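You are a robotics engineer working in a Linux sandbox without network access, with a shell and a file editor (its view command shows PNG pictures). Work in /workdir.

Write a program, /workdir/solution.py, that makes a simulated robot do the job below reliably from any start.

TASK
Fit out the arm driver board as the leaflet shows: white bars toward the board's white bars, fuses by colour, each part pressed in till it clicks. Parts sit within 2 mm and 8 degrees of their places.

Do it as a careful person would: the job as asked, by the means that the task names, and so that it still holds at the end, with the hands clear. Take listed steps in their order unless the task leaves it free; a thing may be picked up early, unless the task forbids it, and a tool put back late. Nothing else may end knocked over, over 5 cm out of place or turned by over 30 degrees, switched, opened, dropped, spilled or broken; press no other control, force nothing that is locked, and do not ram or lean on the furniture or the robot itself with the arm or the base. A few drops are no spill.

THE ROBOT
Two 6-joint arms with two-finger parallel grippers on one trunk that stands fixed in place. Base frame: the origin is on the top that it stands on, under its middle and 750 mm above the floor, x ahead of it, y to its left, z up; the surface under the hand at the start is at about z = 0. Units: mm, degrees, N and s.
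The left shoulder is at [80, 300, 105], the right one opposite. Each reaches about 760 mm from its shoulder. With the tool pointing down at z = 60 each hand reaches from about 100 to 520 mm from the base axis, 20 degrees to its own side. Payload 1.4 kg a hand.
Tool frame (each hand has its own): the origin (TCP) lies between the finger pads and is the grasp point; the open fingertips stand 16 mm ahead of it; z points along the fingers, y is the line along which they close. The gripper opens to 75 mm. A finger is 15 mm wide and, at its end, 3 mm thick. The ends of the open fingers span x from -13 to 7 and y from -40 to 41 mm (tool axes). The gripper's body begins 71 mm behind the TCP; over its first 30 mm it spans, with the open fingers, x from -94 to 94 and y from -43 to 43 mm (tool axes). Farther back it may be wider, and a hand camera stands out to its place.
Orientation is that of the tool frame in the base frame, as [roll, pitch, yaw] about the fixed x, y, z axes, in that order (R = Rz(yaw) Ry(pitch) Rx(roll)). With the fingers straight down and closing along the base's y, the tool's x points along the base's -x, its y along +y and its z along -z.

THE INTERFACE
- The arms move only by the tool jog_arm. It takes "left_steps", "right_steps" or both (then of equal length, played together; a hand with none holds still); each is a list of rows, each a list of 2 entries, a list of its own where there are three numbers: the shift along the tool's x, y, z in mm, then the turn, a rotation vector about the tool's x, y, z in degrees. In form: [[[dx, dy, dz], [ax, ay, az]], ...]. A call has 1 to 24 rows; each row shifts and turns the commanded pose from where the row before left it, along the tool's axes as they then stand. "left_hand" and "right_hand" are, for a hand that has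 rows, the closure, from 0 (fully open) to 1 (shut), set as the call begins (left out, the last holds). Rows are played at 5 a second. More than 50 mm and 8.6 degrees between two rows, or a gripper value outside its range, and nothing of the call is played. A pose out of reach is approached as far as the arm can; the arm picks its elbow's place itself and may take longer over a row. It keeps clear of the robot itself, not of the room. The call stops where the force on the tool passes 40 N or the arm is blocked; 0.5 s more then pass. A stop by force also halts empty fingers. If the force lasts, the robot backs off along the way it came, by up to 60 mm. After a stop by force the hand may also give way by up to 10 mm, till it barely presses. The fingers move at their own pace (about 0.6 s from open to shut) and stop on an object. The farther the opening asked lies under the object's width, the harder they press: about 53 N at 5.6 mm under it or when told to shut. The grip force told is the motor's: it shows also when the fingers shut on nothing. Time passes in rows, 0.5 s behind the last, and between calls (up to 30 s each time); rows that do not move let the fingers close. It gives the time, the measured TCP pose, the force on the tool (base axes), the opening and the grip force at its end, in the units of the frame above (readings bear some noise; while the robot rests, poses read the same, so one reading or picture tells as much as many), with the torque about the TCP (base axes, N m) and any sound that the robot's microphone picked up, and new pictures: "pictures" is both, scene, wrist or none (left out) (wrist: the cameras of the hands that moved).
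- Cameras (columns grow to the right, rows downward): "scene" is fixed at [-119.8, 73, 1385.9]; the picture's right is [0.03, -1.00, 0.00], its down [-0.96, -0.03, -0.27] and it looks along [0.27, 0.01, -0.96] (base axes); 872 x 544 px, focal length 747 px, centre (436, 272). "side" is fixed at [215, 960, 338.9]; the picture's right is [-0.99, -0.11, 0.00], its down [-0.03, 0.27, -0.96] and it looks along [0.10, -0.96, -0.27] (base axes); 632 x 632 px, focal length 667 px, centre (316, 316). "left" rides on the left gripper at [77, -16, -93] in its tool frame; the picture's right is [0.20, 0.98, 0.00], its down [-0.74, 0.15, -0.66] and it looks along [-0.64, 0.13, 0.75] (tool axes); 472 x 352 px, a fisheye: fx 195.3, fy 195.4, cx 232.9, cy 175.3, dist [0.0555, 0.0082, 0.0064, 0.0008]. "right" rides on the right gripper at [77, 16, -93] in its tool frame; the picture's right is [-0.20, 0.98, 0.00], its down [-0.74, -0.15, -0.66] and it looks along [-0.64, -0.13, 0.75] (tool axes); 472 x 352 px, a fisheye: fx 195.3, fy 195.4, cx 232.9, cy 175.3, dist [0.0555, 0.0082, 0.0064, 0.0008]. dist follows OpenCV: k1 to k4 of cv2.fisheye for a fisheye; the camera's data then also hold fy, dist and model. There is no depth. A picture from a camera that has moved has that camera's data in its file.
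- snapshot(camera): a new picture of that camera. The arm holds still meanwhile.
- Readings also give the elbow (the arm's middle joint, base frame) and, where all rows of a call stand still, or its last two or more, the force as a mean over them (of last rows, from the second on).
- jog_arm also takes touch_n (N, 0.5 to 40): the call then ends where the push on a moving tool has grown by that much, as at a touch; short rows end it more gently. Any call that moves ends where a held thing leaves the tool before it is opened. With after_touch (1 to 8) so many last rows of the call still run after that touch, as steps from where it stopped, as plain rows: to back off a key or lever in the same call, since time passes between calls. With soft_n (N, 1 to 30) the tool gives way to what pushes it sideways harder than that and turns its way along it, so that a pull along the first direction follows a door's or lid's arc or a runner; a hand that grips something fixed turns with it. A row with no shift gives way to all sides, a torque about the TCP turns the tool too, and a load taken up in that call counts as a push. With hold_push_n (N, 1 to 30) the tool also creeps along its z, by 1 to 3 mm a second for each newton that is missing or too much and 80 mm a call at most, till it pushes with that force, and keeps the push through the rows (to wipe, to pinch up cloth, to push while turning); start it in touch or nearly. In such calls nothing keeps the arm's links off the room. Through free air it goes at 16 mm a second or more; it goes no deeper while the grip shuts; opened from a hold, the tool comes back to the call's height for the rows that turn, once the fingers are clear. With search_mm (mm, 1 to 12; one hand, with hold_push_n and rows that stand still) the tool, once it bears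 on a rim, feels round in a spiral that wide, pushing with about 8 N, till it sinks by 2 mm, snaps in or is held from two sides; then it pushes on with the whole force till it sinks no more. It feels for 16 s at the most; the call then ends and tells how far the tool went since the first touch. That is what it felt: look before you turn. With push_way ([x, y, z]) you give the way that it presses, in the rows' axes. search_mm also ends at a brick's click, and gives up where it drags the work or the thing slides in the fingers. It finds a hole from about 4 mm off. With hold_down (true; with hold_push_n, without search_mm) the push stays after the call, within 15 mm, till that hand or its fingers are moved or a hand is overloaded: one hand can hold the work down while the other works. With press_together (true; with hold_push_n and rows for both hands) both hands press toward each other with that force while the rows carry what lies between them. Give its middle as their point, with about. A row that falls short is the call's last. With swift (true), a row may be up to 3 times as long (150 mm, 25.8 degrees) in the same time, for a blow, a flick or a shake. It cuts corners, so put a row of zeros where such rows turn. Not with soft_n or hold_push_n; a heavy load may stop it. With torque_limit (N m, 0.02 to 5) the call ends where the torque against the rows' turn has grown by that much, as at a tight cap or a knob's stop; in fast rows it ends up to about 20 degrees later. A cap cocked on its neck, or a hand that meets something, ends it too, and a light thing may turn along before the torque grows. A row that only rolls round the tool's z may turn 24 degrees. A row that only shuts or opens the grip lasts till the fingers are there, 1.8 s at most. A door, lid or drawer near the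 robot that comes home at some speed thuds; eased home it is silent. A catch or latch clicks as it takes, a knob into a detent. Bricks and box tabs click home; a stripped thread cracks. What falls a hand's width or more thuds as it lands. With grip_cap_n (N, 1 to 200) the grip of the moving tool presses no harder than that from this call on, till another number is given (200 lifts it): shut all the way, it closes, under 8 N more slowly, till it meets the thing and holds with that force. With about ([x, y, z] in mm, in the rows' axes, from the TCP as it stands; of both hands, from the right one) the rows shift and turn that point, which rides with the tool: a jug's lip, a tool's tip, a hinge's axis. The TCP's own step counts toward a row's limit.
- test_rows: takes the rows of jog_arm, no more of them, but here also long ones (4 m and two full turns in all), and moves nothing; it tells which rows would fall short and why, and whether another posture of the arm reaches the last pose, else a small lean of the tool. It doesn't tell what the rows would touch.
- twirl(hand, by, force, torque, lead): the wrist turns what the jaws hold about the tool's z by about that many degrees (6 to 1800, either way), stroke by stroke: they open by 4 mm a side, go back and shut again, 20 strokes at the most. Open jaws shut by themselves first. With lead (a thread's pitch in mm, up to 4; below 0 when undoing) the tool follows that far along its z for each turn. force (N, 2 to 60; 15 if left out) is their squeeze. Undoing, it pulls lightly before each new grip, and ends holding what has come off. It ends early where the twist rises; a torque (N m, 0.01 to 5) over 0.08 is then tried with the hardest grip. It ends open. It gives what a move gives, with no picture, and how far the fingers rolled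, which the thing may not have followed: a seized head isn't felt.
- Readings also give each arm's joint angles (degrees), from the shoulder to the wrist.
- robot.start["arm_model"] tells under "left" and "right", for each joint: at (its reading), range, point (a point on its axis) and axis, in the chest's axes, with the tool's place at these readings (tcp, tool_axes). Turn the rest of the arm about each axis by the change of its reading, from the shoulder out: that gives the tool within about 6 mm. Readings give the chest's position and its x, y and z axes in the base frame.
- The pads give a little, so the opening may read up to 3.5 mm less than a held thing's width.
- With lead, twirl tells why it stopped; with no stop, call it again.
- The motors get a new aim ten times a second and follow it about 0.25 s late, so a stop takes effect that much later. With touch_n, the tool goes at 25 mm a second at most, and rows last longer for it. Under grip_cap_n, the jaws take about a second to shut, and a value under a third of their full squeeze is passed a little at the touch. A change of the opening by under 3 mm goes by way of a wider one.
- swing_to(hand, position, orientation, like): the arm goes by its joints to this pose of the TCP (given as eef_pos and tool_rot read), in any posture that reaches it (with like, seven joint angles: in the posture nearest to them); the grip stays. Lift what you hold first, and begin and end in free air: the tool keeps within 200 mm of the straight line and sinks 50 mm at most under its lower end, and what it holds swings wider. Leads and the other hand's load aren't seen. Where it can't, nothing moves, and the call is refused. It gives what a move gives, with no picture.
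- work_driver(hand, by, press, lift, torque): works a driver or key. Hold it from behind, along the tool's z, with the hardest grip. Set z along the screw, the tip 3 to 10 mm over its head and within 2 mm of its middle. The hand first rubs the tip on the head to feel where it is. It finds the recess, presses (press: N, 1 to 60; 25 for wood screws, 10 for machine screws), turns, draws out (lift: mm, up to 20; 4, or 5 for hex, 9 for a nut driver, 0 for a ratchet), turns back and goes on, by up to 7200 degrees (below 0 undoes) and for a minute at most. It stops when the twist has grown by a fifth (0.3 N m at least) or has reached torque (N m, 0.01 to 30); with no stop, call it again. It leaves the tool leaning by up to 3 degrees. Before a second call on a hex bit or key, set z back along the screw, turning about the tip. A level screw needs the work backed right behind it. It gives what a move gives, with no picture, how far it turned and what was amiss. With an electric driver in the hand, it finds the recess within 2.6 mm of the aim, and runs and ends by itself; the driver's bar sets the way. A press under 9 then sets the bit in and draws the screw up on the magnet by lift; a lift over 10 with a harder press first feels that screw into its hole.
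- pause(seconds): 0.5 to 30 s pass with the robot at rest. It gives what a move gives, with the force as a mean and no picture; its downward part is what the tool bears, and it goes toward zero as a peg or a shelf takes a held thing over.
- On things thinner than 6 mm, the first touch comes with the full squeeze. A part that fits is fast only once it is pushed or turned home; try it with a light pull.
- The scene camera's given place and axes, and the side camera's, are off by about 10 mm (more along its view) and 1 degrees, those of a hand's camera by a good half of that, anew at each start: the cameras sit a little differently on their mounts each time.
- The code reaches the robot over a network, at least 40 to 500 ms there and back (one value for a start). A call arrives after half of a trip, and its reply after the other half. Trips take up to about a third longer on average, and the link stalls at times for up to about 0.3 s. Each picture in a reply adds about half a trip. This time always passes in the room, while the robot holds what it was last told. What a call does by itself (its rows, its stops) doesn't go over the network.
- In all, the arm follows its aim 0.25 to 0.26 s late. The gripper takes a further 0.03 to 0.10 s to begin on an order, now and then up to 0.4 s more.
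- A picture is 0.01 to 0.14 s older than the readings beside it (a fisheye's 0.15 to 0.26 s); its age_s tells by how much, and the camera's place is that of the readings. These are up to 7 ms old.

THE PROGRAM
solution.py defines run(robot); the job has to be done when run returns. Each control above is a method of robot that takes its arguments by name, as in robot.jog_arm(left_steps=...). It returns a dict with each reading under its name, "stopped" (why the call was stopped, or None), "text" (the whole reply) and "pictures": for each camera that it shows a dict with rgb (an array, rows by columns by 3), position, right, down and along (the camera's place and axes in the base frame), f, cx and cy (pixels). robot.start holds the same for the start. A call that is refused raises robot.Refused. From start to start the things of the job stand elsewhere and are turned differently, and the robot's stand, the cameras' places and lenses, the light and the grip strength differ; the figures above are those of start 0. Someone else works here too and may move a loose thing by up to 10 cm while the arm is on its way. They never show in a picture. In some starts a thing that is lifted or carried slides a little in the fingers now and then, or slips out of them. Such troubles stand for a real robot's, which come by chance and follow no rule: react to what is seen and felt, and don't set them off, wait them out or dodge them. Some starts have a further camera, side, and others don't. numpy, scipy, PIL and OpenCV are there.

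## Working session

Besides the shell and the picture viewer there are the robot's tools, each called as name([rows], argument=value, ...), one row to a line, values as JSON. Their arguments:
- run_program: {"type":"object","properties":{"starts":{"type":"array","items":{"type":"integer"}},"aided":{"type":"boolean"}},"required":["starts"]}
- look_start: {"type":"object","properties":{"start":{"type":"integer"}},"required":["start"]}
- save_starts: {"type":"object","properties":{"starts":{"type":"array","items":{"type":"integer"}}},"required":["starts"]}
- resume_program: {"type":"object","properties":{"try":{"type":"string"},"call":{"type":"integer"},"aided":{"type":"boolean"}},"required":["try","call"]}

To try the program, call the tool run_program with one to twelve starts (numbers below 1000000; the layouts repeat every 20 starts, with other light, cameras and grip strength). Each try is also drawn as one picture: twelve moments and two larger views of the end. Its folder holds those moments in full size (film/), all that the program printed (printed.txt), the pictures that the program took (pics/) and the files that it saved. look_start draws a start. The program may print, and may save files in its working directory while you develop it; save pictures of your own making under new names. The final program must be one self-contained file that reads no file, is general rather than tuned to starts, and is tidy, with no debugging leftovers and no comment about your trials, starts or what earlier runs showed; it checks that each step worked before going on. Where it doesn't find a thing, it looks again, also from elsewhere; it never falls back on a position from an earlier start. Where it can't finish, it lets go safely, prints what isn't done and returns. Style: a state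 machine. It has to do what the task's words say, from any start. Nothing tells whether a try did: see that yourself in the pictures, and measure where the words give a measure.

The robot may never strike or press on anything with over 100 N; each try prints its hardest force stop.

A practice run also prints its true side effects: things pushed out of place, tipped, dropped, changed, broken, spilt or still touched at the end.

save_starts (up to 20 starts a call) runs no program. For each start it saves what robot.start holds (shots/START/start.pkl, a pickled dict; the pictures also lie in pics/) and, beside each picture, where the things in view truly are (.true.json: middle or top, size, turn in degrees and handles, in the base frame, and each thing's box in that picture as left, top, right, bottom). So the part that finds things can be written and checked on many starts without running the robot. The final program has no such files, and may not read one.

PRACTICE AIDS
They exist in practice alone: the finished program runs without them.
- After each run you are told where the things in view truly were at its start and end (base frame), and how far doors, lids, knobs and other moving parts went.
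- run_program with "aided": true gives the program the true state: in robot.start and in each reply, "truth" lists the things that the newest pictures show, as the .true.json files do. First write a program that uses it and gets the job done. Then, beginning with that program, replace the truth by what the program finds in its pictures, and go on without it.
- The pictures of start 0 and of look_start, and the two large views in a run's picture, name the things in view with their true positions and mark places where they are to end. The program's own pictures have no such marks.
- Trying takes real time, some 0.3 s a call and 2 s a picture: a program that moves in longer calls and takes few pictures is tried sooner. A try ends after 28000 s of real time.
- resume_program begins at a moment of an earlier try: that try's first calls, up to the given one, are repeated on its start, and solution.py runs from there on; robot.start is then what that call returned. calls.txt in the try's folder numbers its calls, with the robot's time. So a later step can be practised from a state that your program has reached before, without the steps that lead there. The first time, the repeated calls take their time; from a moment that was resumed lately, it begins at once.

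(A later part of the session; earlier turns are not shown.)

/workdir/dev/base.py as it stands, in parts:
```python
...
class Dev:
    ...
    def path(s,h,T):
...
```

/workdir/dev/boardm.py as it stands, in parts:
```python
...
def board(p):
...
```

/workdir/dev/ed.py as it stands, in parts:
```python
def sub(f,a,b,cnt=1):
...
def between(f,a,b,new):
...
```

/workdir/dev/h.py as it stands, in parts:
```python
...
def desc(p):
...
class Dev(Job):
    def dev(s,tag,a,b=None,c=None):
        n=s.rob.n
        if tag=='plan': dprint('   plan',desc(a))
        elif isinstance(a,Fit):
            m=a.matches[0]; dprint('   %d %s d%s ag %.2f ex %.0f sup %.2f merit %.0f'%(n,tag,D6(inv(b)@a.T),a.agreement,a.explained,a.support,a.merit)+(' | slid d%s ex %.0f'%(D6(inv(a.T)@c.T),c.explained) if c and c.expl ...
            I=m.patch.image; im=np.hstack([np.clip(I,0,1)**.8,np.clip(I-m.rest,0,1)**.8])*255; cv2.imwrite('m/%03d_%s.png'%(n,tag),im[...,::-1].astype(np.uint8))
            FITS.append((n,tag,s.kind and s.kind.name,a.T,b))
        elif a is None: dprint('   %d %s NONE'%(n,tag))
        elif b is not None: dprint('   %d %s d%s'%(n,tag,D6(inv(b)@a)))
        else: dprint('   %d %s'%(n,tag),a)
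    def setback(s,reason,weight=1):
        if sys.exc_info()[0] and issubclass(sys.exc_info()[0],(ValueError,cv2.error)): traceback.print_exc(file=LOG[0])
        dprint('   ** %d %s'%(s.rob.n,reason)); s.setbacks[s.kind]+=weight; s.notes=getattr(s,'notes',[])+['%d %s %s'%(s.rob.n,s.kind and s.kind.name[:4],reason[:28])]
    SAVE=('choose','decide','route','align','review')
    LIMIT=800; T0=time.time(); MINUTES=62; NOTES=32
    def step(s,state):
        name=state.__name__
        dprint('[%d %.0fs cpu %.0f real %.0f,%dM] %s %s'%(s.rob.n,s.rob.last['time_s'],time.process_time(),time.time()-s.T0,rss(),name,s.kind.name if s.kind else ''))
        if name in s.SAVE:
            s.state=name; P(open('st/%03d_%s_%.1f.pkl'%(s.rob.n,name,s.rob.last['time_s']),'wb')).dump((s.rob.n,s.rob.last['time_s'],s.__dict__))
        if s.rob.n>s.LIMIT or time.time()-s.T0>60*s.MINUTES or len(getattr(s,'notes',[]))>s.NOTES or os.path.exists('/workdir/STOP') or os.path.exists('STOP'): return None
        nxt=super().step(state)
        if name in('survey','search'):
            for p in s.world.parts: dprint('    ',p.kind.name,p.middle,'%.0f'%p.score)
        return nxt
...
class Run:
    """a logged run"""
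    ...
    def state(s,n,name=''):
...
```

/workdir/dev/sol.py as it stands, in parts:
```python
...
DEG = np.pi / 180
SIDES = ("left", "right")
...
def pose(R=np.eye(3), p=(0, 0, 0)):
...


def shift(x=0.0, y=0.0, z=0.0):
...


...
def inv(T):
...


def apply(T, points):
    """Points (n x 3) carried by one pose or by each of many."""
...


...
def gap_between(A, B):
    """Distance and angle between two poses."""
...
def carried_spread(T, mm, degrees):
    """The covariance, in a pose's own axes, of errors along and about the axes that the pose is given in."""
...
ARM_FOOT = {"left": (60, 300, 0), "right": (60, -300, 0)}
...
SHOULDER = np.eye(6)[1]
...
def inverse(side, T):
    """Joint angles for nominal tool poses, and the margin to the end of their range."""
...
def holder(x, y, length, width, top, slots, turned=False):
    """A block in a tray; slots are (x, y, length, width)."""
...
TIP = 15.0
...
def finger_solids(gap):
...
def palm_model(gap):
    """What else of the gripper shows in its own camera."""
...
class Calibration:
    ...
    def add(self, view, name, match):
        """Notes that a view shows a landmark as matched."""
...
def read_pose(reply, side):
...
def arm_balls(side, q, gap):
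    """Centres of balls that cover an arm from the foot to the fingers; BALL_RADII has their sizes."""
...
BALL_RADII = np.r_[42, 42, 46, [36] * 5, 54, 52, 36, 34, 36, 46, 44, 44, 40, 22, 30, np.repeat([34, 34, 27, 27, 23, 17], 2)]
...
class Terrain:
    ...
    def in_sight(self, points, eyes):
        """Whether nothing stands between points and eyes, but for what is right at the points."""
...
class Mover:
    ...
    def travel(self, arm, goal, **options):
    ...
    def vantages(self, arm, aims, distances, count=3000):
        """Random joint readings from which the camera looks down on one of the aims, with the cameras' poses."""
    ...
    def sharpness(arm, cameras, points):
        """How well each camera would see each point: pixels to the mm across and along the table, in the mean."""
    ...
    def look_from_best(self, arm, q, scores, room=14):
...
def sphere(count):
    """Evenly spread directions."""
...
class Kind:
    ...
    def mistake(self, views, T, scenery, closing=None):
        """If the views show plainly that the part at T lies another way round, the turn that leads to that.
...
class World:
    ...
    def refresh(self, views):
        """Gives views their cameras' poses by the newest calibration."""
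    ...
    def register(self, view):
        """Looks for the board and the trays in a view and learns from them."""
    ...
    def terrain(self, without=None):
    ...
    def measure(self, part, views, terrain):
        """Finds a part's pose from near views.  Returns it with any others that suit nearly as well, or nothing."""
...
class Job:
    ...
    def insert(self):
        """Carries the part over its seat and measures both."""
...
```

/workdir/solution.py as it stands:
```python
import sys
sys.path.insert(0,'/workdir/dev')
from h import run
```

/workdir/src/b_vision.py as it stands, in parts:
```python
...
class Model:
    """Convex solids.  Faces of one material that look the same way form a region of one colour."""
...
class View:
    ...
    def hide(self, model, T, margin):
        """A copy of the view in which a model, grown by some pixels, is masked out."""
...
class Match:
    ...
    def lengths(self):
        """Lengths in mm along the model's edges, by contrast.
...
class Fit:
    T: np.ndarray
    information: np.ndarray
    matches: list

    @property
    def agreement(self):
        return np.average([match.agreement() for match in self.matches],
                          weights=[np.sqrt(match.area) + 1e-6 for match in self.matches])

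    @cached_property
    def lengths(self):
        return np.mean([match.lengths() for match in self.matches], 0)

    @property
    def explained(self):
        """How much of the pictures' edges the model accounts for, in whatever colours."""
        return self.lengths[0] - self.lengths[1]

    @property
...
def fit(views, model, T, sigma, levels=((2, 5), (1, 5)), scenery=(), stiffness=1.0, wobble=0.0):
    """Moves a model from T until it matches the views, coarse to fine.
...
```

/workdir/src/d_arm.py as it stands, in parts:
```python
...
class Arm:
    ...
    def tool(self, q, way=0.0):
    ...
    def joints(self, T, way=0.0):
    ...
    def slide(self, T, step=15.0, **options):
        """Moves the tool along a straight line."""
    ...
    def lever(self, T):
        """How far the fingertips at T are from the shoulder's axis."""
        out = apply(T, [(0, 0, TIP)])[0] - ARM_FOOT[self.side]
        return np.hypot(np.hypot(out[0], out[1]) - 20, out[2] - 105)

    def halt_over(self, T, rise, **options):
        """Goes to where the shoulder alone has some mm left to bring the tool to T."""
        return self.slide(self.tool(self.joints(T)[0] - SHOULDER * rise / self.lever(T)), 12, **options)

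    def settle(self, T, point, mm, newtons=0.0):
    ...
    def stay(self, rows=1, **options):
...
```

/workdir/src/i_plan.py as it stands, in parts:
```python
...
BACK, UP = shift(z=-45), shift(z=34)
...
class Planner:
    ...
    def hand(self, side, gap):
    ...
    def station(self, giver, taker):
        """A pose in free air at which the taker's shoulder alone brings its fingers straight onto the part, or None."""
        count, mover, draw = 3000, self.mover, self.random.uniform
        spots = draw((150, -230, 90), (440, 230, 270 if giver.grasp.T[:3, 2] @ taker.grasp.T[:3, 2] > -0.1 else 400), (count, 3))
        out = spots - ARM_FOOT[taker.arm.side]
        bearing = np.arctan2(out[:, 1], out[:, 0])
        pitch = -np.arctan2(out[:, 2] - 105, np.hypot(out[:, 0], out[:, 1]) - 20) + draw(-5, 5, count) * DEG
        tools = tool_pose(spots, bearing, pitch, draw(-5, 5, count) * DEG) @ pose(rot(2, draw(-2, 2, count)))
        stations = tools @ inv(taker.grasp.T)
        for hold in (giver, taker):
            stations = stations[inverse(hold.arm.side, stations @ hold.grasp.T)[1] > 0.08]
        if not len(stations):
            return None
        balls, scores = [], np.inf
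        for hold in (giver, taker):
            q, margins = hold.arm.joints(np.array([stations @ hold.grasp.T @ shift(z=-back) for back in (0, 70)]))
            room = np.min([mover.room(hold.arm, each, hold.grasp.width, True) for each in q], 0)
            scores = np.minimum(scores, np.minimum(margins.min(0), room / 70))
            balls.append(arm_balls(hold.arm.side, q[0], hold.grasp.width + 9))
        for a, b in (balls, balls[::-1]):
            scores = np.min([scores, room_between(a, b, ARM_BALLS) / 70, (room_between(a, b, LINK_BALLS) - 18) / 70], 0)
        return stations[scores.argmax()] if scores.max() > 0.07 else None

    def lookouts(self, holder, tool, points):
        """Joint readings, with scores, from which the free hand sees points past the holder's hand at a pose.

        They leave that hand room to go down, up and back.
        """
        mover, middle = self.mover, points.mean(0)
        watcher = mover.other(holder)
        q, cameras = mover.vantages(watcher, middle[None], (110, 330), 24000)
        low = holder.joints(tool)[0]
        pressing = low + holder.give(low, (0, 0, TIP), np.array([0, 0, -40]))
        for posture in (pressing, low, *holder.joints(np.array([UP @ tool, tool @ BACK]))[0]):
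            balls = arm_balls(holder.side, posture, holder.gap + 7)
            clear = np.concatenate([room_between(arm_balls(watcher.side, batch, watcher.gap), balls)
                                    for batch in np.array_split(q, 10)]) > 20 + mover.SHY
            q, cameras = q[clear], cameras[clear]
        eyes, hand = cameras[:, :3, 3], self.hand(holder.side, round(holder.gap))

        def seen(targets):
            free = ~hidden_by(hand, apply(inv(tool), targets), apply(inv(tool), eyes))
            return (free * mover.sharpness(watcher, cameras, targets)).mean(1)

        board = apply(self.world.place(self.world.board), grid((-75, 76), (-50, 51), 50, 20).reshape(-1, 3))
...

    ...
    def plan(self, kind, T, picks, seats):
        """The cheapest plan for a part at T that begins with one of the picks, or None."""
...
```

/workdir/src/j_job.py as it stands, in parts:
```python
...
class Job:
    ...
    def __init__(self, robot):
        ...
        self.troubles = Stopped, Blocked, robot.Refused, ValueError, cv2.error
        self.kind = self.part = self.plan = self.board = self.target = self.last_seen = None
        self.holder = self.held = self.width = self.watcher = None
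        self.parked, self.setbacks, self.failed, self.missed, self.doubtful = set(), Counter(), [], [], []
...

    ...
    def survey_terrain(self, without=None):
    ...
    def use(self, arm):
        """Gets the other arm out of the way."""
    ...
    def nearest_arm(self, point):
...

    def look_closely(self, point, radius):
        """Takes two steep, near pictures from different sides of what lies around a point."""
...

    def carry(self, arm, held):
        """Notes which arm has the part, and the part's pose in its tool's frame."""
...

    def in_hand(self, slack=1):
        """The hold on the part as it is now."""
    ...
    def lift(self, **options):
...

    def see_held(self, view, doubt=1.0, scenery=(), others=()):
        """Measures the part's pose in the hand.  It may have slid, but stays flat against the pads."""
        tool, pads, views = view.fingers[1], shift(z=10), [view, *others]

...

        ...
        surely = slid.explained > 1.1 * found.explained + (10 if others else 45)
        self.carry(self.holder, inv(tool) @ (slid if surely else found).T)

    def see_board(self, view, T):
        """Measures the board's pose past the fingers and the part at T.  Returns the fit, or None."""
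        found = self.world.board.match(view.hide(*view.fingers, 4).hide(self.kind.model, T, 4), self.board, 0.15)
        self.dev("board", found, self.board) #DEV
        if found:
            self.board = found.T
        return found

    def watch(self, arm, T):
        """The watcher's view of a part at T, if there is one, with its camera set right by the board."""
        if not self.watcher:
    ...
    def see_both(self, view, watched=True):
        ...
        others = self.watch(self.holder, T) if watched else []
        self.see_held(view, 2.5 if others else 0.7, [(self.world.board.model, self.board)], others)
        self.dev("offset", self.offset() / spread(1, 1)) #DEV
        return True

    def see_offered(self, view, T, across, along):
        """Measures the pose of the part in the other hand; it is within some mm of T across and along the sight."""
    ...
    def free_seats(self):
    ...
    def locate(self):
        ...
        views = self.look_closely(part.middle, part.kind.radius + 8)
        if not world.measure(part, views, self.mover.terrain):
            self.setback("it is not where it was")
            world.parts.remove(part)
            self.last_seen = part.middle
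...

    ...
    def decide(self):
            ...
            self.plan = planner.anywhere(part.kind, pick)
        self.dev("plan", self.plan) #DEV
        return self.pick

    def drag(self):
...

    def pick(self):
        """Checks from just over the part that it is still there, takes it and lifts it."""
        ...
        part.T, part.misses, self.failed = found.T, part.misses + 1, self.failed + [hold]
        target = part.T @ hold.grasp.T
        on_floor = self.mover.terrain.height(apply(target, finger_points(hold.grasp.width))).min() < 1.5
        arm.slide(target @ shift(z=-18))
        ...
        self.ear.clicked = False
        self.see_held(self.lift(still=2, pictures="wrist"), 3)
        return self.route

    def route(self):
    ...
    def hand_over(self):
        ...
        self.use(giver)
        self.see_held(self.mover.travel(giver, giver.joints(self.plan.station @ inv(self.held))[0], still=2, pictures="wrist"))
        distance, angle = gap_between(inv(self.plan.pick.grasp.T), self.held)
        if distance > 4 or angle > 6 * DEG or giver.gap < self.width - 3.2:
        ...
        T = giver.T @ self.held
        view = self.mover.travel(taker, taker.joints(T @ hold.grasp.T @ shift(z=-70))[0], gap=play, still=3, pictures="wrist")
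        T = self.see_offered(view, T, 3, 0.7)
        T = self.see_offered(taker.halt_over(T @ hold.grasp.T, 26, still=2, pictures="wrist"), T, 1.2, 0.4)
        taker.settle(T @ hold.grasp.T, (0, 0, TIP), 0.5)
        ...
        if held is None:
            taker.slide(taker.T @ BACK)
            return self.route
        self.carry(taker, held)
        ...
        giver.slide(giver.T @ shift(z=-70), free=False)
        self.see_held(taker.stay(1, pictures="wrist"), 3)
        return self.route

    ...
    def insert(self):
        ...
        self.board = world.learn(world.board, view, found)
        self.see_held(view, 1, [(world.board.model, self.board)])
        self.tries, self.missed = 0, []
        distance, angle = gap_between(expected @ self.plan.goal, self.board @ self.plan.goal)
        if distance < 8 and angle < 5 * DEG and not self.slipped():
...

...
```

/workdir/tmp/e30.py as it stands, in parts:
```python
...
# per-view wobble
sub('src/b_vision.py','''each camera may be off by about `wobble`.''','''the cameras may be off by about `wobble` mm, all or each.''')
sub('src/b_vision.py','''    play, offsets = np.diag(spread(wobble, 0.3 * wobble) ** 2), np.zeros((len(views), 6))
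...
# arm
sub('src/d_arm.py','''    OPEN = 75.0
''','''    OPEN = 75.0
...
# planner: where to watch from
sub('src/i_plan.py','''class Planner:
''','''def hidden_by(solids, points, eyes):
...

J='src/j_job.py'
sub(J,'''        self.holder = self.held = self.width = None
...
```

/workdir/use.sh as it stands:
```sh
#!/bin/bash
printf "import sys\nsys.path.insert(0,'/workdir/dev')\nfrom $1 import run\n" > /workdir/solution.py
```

```bash
cd /workdir; export OMP_NUM_THREADS=1 OPENBLAS_NUM_THREADS=1; python3 tmp/a1.py 022_start15 022_start7 022_start3 022_start9 022_start5 022_start14; grep -n "stopped in row" -B12 runs/022_start*/dev.txt | cut -c1-200 | head -40
```

```text
022_start15 203 ['r'] room 472 5 18 own 67 F2
022_start15 555 ['l'] room 2 15 18 own 99 F23
  fine: own [ 3. 10. 11. 12. 13. 14.] arm balls [ 3.  5.  8.  9. 10. 15. 16. 18. 19. 20. 21. 22.]
022_start7 128 ['r'] room 50 30 22 own 39 F13
  fine: own [11. 12. 17. 19. 20. 21.] arm balls [12. 13. 18. 19. 20. 28. 29. 30. 31. 32. 33. 34.]
  fine: own [ 3.  4.  5.  9. 14. 15.] arm balls [22. 23. 26. 27. 28. 30. 31. 32. 33. 34. 36. 37.]
  fine: own [33. 39. 40. 41. 47. 74.] arm balls [27. 30. 31. 32. 33. 34. 35. 36. 37. 38. 39. 41.]
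  fine: own [ 3.  9. 11. 17. 18. 19.] arm balls [ 2.  3. 10. 11. 23. 24. 25. 27. 29. 30. 31. 32.]
  fine: own [ 1.  2.  3.  9. 14. 16.] arm balls [17. 18. 21. 22. 23. 24. 26. 27. 30. 31. 33. 34.]
runs/022_start15/dev.txt-256-[194 625s cpu 114 real 1218,320M] choose driver
runs/022_start15/dev.txt-257-[194 625s cpu 114 real 1218,320M] locate red fuse
runs/022_start15/dev.txt-258-   measure red fuse [ 221.37 -217.94    5.82] ag 0.83 ex 542 col 0.46 tilt 86
runs/022_start15/dev.txt-259-   measure yellow fuse [ 167.15 -175.58    4.7 ] ag 0.59 ex 423 col 0.51 tilt 84
runs/022_start15/dev.txt-260-   measure blue fuse [ 249.24 -293.67    7.21] ag 0.69 ex 463 col 0.61 tilt 88
runs/022_start15/dev.txt-261-[197 634s cpu 116 real 1237,241M] decide red fuse
runs/022_start15/dev.txt-262-   plan 12.9 down[175. -54.] | r w19 g5 c4.1 p[  6. -13.   9.] z[-0.5  0.9  0. ] | r w19 g12 c1.7 p[  6. -13.   9.] z[-0.5  0.9  0. ]
runs/022_start15/dev.txt-263-[197 634s cpu 121 real 1243,263M] pick red fuse
runs/022_start15/dev.txt-264-   198 hover d[ 1.3   0.24 -1.46  0.53 -0.54  0.12] ag 0.59 ex 373
runs/022_start15/dev.txt-265-      trim [-0.69  0.51  0.32]
runs/022_start15/dev.txt-266-   201 at d[ 1.2   0.31 -3.11 -0.29 -0.26  0.  ]
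runs/022_start15/dev.txt-267-   202 grip gap 18.0 of 18.8
runs/022_start15/dev.txt:268:   ! 203 stopped in row 3 (right hand) : the force on the tool passed its limit at 40 N (the readings are from after the stop); the commanded pose is now the measured one
runs/022_start15/dev.txt:269:   ! 203 stopped stopped in row 3 (right hand): the force on the tool passed its limit at 40 N (the readings are from after the stop); the commanded pose is now the measur
runs/022_start15/dev.txt:270:   ** 203 pick: stopped in row 3 (right hand): the force on the tool passed its limit at 40 N (the readings are from after the stop); the commanded pose is now the measure
```

```bash
cd /workdir; export OMP_NUM_THREADS=1 OPENBLAS_NUM_THREADS=1; cat > tmp/r3.py <<'E'
import sys; sys.path.insert(0,'dev')
from h import *
R=Run('022_start7')
for n,name,k,r in R.trace:
    if n==128:
        q=inverse('right',read_pose(r,'right'))[0]; b=arm_balls('right',q,r['right_finger_gap']); print(q/DEG, r['right_eef_pos'])
        d=np.hypot(b[:,0],b[:,1])-BALL_RADII
        for i in np.argsort(d)[:5]: print(i,b[i],BALL_RADII[i],d[i].round())
best=[]
for s in glob.glob('runs/02[0-2]_start*'):
    try: R=Run(s.split('/')[1])
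    except Exception as e: continue
    for n,name,k,r in R.trace:
        for x in SIDES:
            q=inverse(x,read_pose(r,x))[0]; b=arm_balls(x,q,r[x+'_finger_gap']); d=np.hypot(b[:,0],b[:,1])-BALL_RADII
            i=d.argmin(); best.append((d[i].round(),i,tuple(b[i].round()),s[5:],'out of reach' in r['text']))
seen=set()
for b in sorted(best)[:400]:
    if (b[3],b[1]) not in seen: seen.add((b[3],b[1])); print(*b[:2],np.array(b[2]),*b[3:])
E
python3 tmp/r3.py | head -30
```

```text
[  7.66 -13.93  49.41 -61.52   3.31   3.9 ] [313.6, -259.2, 32.8]
8 [  16.83 -305.81  361.24] 54 252.0
9 [  91.7  -295.73  381.07] 52 258.0
2 [  79.82 -297.33  105.  ] 46 262.0
0 [  60. -300.   30.] 42 264.0
1 [  60. -300.   70.] 42 264.0
34.0 11 [ 67.  11. 322.] 022_start5 False
35.0 9 [ 80. -35. 339.] 021_start4 False
35.0 12 [ 69. -16. 336.] 022_start5 False
37.0 13 [ 82. -13. 454.] 021_start12 False
40.0 18 [  7. -69. 115.] 022_start3 False
42.0 15 [ 70.  51. 227.] 022_start21 False
43.0 9 [ 84.  45. 352.] 022_start14 False
43.0 10 [ 79.  -6. 344.] 022_start21 False
44.0 11 [ 76. -19. 324.] 022_start15 False
45.0 24 [ 62. -36. 111.] 022_start15 False
46.0 10 [ 82.  -7. 347.] 021_start1 False
47.0 19 [ 81.   9. 336.] 021_start12 False
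50.0 11 [ 83. -10. 334.] 021_start6 False
50.0 12 [ 86.  -4. 297.] 022_start7 False
50.0 14 [ 90. -27. 256.] 022_start15 False
50.0 18 [ 80.   2. 122.] 021_start4 False
50.0 18 [ 80.   4. 164.] 022_start5 False
51.0 13 [ 95.  19. 287.] 022_start21 False
51.0 15 [ 60. -74. 231.] 022_start9 False
51.0 23 [ 56. -54. 171.] 022_start9 False
52.0 14 [ 95.  12. 209.] 022_start5 False
52.0 20 [ 86.   0. 242.] 022_start3 False
53.0 18 [ 66. -51.  94.] 022_start13 False
53.0 18 [ 66. -50. 178.] 022_start9 False
```

```bash
cd /workdir; cat > tmp/e1.py <<'E'
from ed import *
J='src/j_job.py'
between(J,'    def look_closely(','    def carry(self, arm, held):','''    def look_at(self, point, radius, views, side=(0, 0, 1), square=0.75):
        """Adds a near view of what lies around a point, from a new direction that is fairly square to a side."""
        arm, ring = self.nearest_arm(point), point + radius * sphere(12) * (1, 1, 0.4)
        self.use(arm)
        q, cameras = self.mover.vantages(arm, point[None], (90, 230), 6000)
        eyes = cameras[:, :3, 3]
        distance = np.linalg.norm(eyes - point, axis=1)
        ways = (eyes - point) / distance[:, None]
        shown = (self.mover.sharpness(arm, cameras, ring) > 0).mean(1) + self.mover.terrain.in_sight(point, eyes)
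        scores = 2 * shown + np.minimum(130 / distance, 1) + 2 * np.minimum(ways @ side, square)
        if views:
            known = np.array([(view.T[:3, 3] - point) / np.linalg.norm(view.T[:3, 3] - point) for view in views])
            scores += np.minimum(np.linalg.norm(ways[:, None] - known, axis=-1).min(1), 0.7)
        view = self.mover.look_from_best(arm, q, scores, 12)
        self.world.register(view)
        views = views + [view.hide(*view.fingers, 4)]
        self.world.refresh(views)
        return views

    def look_closely(self, point, radius):
        """Takes two steep, near pictures from different sides of what lies around a point."""
        return self.look_at(point, radius, self.look_at(point, radius, [], square=0.92))

''')
sub(J,'''        self.kind = self.part = self.plan = self.board = self.target = self.last_seen = None
''','''        self.kind = self.part = self.plan = self.board = self.target = self.last_seen = self.disputed = None
''')
sub(J,'''        if not world.measure(part, views, self.mover.terrain):
            self.setback("it is not where it was")
''','''        poses = world.measure(part, views, self.mover.terrain)
        for top in [T[:3, 2] for T in poses[:2]] or [(0, 0, 1)]:
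            if len(poses) != 1:
                views = self.look_at(part.middle, part.kind.radius + 8, views, top)
                poses = world.measure(part, views, self.mover.terrain)
        if not poses:
            self.setback("it is not where it was")
''')
between(J,'    def pick(self):','        target = part.T @ hold.grasp.T\n','''    def hover(self):
        """Checks from just over the part that it still lies as it was seen."""
        part, hold = self.part, self.plan.pick
        arm, kind = hold.arm, part.kind
        self.survey_terrain()
        self.use(arm)
        view = self.mover.travel(arm, arm.joints(part.T @ hold.grasp.T @ BACK)[0], gap=hold.gap, still=3, pictures="wrist")
        scenery = [*self.world.scenery(part), view.fingers]
        found = fit([view], kind.model, part.T, carried_spread(pose(part.T[:3, :3]), (2.5, 2.5, 0.7), (1, 1, 2.5)),
                    ((2, 4), (1, 6)), scenery, stiffness=2)
        self.dev("hover", found, part.T) #DEV
        settled = self.disputed is not None and np.linalg.norm(self.disputed - part.middle) < 5
        if found.hidden:
            return self.pick
        self.disputed = part.middle
        if found.support < 0.35 or found.merit < 300 or gap_between(part.T, found.T)[0] > 7:
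            if settled:
                return self.pick
            self.setback("it seems to have moved")
            return self.locate
        part.T = found.T
        turn = None if settled else kind.mistake([view], part.T, scenery)
        if turn is None:
            return self.pick
        self.setback("it lies another way round", 0.5)
        part.T = part.T @ turn
        return self.decide

    def pick(self):
        """Takes the part and lifts it."""
        part, hold, arm = self.part, self.plan.pick, self.plan.pick.arm
        part.misses, self.failed, self.disputed, self.tries = part.misses + 1, self.failed + [hold], None, 0
''')
sub(J,'''        self.dev("plan", self.plan) #DEV
        return self.pick
''','''        self.dev("plan", self.plan) #DEV
        return self.hover
''')
sub(J,'''        self.see_held(self.lift(still=2, pictures="wrist"), 3)
        return self.route
''','''        self.see_held(self.lift(still=2, pictures="wrist"), 3, check=True)
        return self.route
''')
sub(J,'''    def see_held(self, view, doubt=1.0, scenery=(), others=()):
        """Measures the part's pose in the hand.  It may have slid, but stays flat against the pads."""
''','''    def see_held(self, view, doubt=1.0, scenery=(), others=(), check=False):
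        """Measures the part's pose in the hand.  It may have slid, but stays flat against the pads."""
''')
sub(J,'''        self.carry(self.holder, inv(tool) @ (slid if surely else found).T)
''','''        self.carry(self.holder, inv(tool) @ (slid if surely else found).T)
        if check and self.holder.gap > 0.6:
            self.check_turn(views, tool @ self.held, [view.fingers, *scenery])

    def check_turn(self, views, T, scenery):
        """Sets the hold right if views of the part at T show it to be another way round.  Tells whether they do."""
        turn = self.kind.mistake(views, T, scenery, self.held[1, :3])
        if turn is not None:
            self.setback("it is held another way round", 0.5)
            self.carry(self.holder, self.held @ turn)
        return turn is not None
''')
sub(J,'''        self.see_held(view, 2.5 if others else 0.7, [(self.world.board.model, self.board)], others)
''','''        self.see_held(view, 2.5 if others else 0.7, [(self.world.board.model, self.board)], others, watched)
''')
sub(J,'''        self.see_held(self.mover.travel(giver, giver.joints(self.plan.station @ inv(self.held))[0], still=2, pictures="wrist"))
''','''        view = self.mover.travel(giver, giver.joints(self.plan.station @ inv(self.held))[0], still=2, pictures="wrist")
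        self.see_held(view, check=True)
''')
sub(J,'''        view = self.mover.travel(taker, taker.joints(T @ hold.grasp.T @ shift(z=-70))[0], gap=play, still=3, pictures="wrist")
        T = self.see_offered(view, T, 3, 0.7)
''','''        view = self.mover.travel(taker, taker.over(T @ hold.grasp.T, 70), gap=play, still=3, pictures="wrist")
        T = self.see_offered(view, T, 3, 0.7)
        offering = T @ inv(self.held)
        if self.check_turn([view.hide(palm_model(giver.gap), offering, 6)], T,
                           [view.fingers, (Model(finger_solids(giver.gap)), offering)]):
            return self.route
''')
sub(J,'''            taker.slide(taker.T @ BACK)
''','''            taker.halt_over(T @ hold.grasp.T, 90)
''')
sub(J,'''        self.see_held(taker.stay(1, pictures="wrist"), 3)
''','''        self.see_held(taker.stay(1, pictures="wrist"), 3, check=True)
''')
sub(J,'''        self.see_held(view, 1, [(world.board.model, self.board)])
        self.tries, self.missed = 0, []
''','''        self.see_held(view, 1, [(world.board.model, self.board)])
        self.missed = []
''')
D='src/d_arm.py'
sub(D,'''    def halt_over(self, T, rise, **options):
        """Goes to where the shoulder alone has some mm left to bring the tool to T."""
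        return self.slide(self.tool(self.joints(T)[0] - SHOULDER * rise / self.lever(T)), 12, **options)
''','''    def over(self, T, rise):
        """The joint readings from which the shoulder alone has some mm left to bring the tool to T."""
        return self.joints(T)[0] - SHOULDER * rise / self.lever(T)

    def halt_over(self, T, rise, **options):
        return self.slide(self.tool(self.over(T, rise)), 12, **options)
''')
P='src/i_plan.py'
sub(P,'''        count, mover, draw = 3000, self.mover, self.random.uniform
''','''        count, mover, draw = 3000 + 6000 * giver.grasp.slack, self.mover, self.random.uniform
''')
sub(P,'''            scores = np.minimum(scores, np.minimum(margins.min(0), room / 70))
''','''            scores = np.min([scores, margins[0], margins[int(hold is giver)], room / 70], 0)
''')
sub(P,'''        balls, scores = [], np.inf
''','''        balls, scores = [], np.ones(len(stations))
''')
sub(P,"if scores.max() > 0.07 else None","if scores.max() > 0.07 - 0.02 * giver.grasp.slack else None")
sub(P,"> 20 + mover.SHY","> 25 + mover.SHY")
sub('src/b_vision.py','''    @property
    def merit(self):''','''    @property
    def hidden(self):
        """Whether too little of the model is in sight to judge by."""
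        return self.lengths[2] < 100

    @property
    def merit(self):''')
E
PYTHONPATH=dev python3 tmp/e1.py; ./build.sh; grep -n "\.share\b" src/*.py; export OMP_NUM_THREADS=1 OPENBLAS_NUM_THREADS=1; cat > tmp/r2.py <<'E'
import sys; sys.path.insert(0,'/workdir/dev')
from h import *
R=Run('022_start13')
for n in (420,436,455):
    j=R.state(n,'route'); j.survey_terrain(); P=j.planner
    t=time.time(); p=P.plan(j.kind,j.part.T,[j.in_hand()],j.free_seats()); print(desc(p),time.time()-t)
    if p.station is not None: print(p.put.arm.joints(p.station@p.put.grasp.T), p.pick.arm.joints(p.station@p.pick.grasp.T))
E
python3 tmp/r2.py
```

```text
src/f_find.py:87:        convincing = best.agreement > 0.38 and best.agreement + best.share > 0.45
3.6 hand[ 261. -219.  379.] | l w22 g0 c0.0 p[ 1.  8. 10.] z[-0.  -1.   0.3] | r w16 g7 c0.5 p[-2.  0. 34.] z[ 0.  0. -1.] 0.37818121910095215
(array([ 0.21, -0.6 , -0.21, -0.32,  0.14, -0.48]), np.float64(0.22563554019977722)) (array([-0.92,  0.52, -0.78, -0.88, -0.77,  1.81]), np.float64(0.09619611437866667))
3.6 hand[ 246. -213.  313.] | l w22 g0 c0.0 p[-0. 10. 15.] z[ 0.  -1.   0.3] | r w16 g7 c0.6 p[-2.  0. 38.] z[ 0.  0. -1.] 0.4009592533111572
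(array([ 0.1 , -0.83,  0.18, -0.45,  0.27, -0.59]), np.float64(0.3529538444594314)) (array([-0.94,  0.42, -0.45, -1.  , -0.77,  1.79]), np.float64(0.18915355722935168))
3.5 hand[ 236. -131.  190.] | l w22 g0 c0.0 p[-1.  9.  7.] z[ 0.  -1.   0.3] | r w16 g7 c0.5 p[-4.  0. 37.] z[ 0.3  0.  -1. ] 0.6607005596160889
(array([ 0.57, -0.52,  0.33, -0.45,  0.09, -0.87]), np.float64(0.3557256757562914)) (array([-0.9 ,  0.03,  0.51, -1.88, -0.84, -0.36]), np.float64(0.6720124053408598))
```

```bash
cd /workdir; cat > tmp/e1.py <<'E'
from ed import *
D='src/d_arm.py'
sub(D,'''        out = apply(T, [(0, 0, TIP)])[0] - ARM_FOOT[self.side]
        return np.hypot(np.hypot(out[0], out[1]) - 20, out[2] - 105)
''','''        x, y, z = (apply(T, [(0, 0, TIP)])[..., 0, :] - ARM_FOOT[self.side]).T
        return np.hypot(np.hypot(x, y) - 20, z - 105)
''')
sub(D,"- SHOULDER * rise / self.lever(T)\n","- np.multiply.outer(rise / self.lever(T), SHOULDER)\n")
P='src/i_plan.py'
sub(P,'''            q, margins = hold.arm.joints(np.array([stations @ hold.grasp.T @ shift(z=-back) for back in (0, 70)]))
''','''            tools = stations @ hold.grasp.T
            away = tools @ shift(z=-70) if hold is giver else hold.arm.tool(hold.arm.over(tools, 80))
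            q, margins = hold.arm.joints(np.array([tools, away]))
''')
sub(P,"np.min([scores, margins[0], margins[int(hold is giver)], room / 70], 0)","np.min([scores, *margins, room / 70], 0)")
sub(P,'''        stations = tools @ inv(taker.grasp.T)
''','''        stations = tools[taker.arm.lever(tools) > 200] @ inv(taker.grasp.T)
''')
sub('src/j_job.py',"taker.halt_over(T @ hold.grasp.T, 90)","taker.halt_over(T @ hold.grasp.T, 80)")
E
PYTHONPATH=dev python3 tmp/e1.py; ./build.sh; export OMP_NUM_THREADS=1 OPENBLAS_NUM_THREADS=1; python3 tmp/r2.py; grep -n "cannot be taken" -B8 runs/022_start5/dev.txt | cut -c1-180 | head -60
```

```text
3.6 hand[ 280. -149.  363.] | l w22 g0 c0.0 p[ 1.  8. 10.] z[-0.  -1.   0.3] | r w16 g7 c0.5 p[-2.  0. 34.] z[ 0.  0. -1.] 0.3911905288696289
(array([ 0.35, -0.43, -0.24, -0.34,  0.25, -0.65]), np.float64(0.2520909682477101)) (array([-0.8 ,  0.31, -0.51, -0.75, -0.77,  1.89]), np.float64(0.08297200795345927))
3.6 hand[ 309. -167.  286.] | l w22 g0 c0.0 p[-0. 10. 15.] z[ 0.  -1.   0.3] | r w16 g7 c0.6 p[-2.  0. 38.] z[ 0.  0. -1.] 0.42444705963134766
(array([ 0.28, -0.34, -0.11, -0.3 ,  0.18, -0.82]), np.float64(0.21179475163764888)) (array([-0.74,  0.55, -0.47, -0.89, -1.13,  1.9 ]), np.float64(0.07723459942519662))
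3.5 hand[ 236. -131.  190.] | l w22 g0 c0.0 p[-1.  9.  7.] z[ 0.  -1.   0.3] | r w16 g7 c0.5 p[-4.  0. 37.] z[ 0.3  0.  -1. ] 0.7195029258728027
(array([ 0.57, -0.52,  0.33, -0.45,  0.09, -0.87]), np.float64(0.3557256757562914)) (array([-0.9 ,  0.03,  0.51, -1.88, -0.84, -0.36]), np.float64(0.6720124053408598))
11-     driver [377.56 422.88  15.56] 53
12-     yellow fuse [ 237.34 -168.58    6.79] 53
13-     driver [430.99 218.55  19.95] 38
14-[29 109s cpu 41 real 279,284M] choose 
15-[29 109s cpu 41 real 279,284M] locate display
16-   measure display [491.92 312.6    8.  ] ag 0.79 ex 1093 col 0.29 tilt 3
17-[31 143s cpu 43 real 322,262M] decide display
18-[31 143s cpu 44 real 322,262M] drag display
19:   ** 31 it cannot be taken where it lies
20-      trim [-0.6  -0.1  -0.22]
21-[38 158s cpu 44 real 343,262M] locate display
22-   measure display [509.38 328.77  10.17] ag 0.84 ex 1058 col 0.34 tilt 1
23-[40 162s cpu 45 real 354,262M] decide display
24-[40 162s cpu 45 real 354,262M] drag display
25:   ** 40 it cannot be taken where it lies
```

```bash
cd /workdir; cat > fin.py <<'E'
"""makes the self-contained solution from src/"""
import glob,re,ast,builtins,sys
text=''.join(open(f).read().rstrip('\n')+'\n' for f in sorted(glob.glob('/workdir/src/*.py')))
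text=''.join(l for l in text.splitlines(True) if not l.rstrip().endswith('#DEV'))
text=re.sub(r'\n+(# -{10,} [^\n]*\n)\n*',r'\n\n\n\1\n',text)
assert 'dprint' not in text and '.dev(' not in text
tree=ast.parse(text)
bound=set(dir(builtins))
for n in ast.walk(tree):
    if isinstance(n,(ast.FunctionDef,ast.ClassDef)): bound.add(n.name)
    elif isinstance(n,ast.Name) and not isinstance(n.ctx,ast.Load): bound.add(n.id)
    elif isinstance(n,ast.arg): bound.add(n.arg)
    elif isinstance(n,ast.alias): bound.add((n.asname or n.name).split('.')[0])
    elif isinstance(n,ast.ExceptHandler) and n.name: bound.add(n.name)
loads={n.id for n in ast.walk(tree) if isinstance(n,ast.Name) and isinstance(n.ctx,ast.Load)}
attrs={n.attr for n in ast.walk(tree) if isinstance(n,ast.Attribute) and isinstance(n.ctx,ast.Load)}
print('undefined',loads-bound)
defs={n.name for n in ast.walk(tree) if isinstance(n,(ast.FunctionDef,ast.ClassDef))}
stores={n.id for n in ast.walk(tree) if isinstance(n,ast.Name) and isinstance(n.ctx,ast.Store)}|{n.attr for n in ast.walk(tree) if isinstance(n,ast.Attribute) and isinstance(n.ctx,ast.Store)}
print('unused',(defs|stores)-loads-attrs)
selfs={n.attr for n in ast.walk(tree) if isinstance(n,ast.Attribute) and isinstance(n.ctx,ast.Load) and isinstance(n.value,ast.Name) and n.value.id=='self'}
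print('no such attribute',selfs-defs-stores)
print(len(text.splitlines()),'lines; long',[i+1 for i,l in enumerate(text.splitlines()) if len(l)>130])
open('/workdir/dev/final.py','w').write(text)
if sys.argv[1:]: open('/workdir/solution.py','w').write(text)
E
python3 fin.py; ./use.sh h; rm -f STOP; sed -i 's/LIMIT=800; T0=time.time(); MINUTES=62/LIMIT=800; T0=time.time(); MINUTES=80/' dev/h.py
```

```text
undefined set()
unused {'_', '__init__'}
no such attribute set()
2778 lines; long [1005, 2044, 2094, 2108]
```

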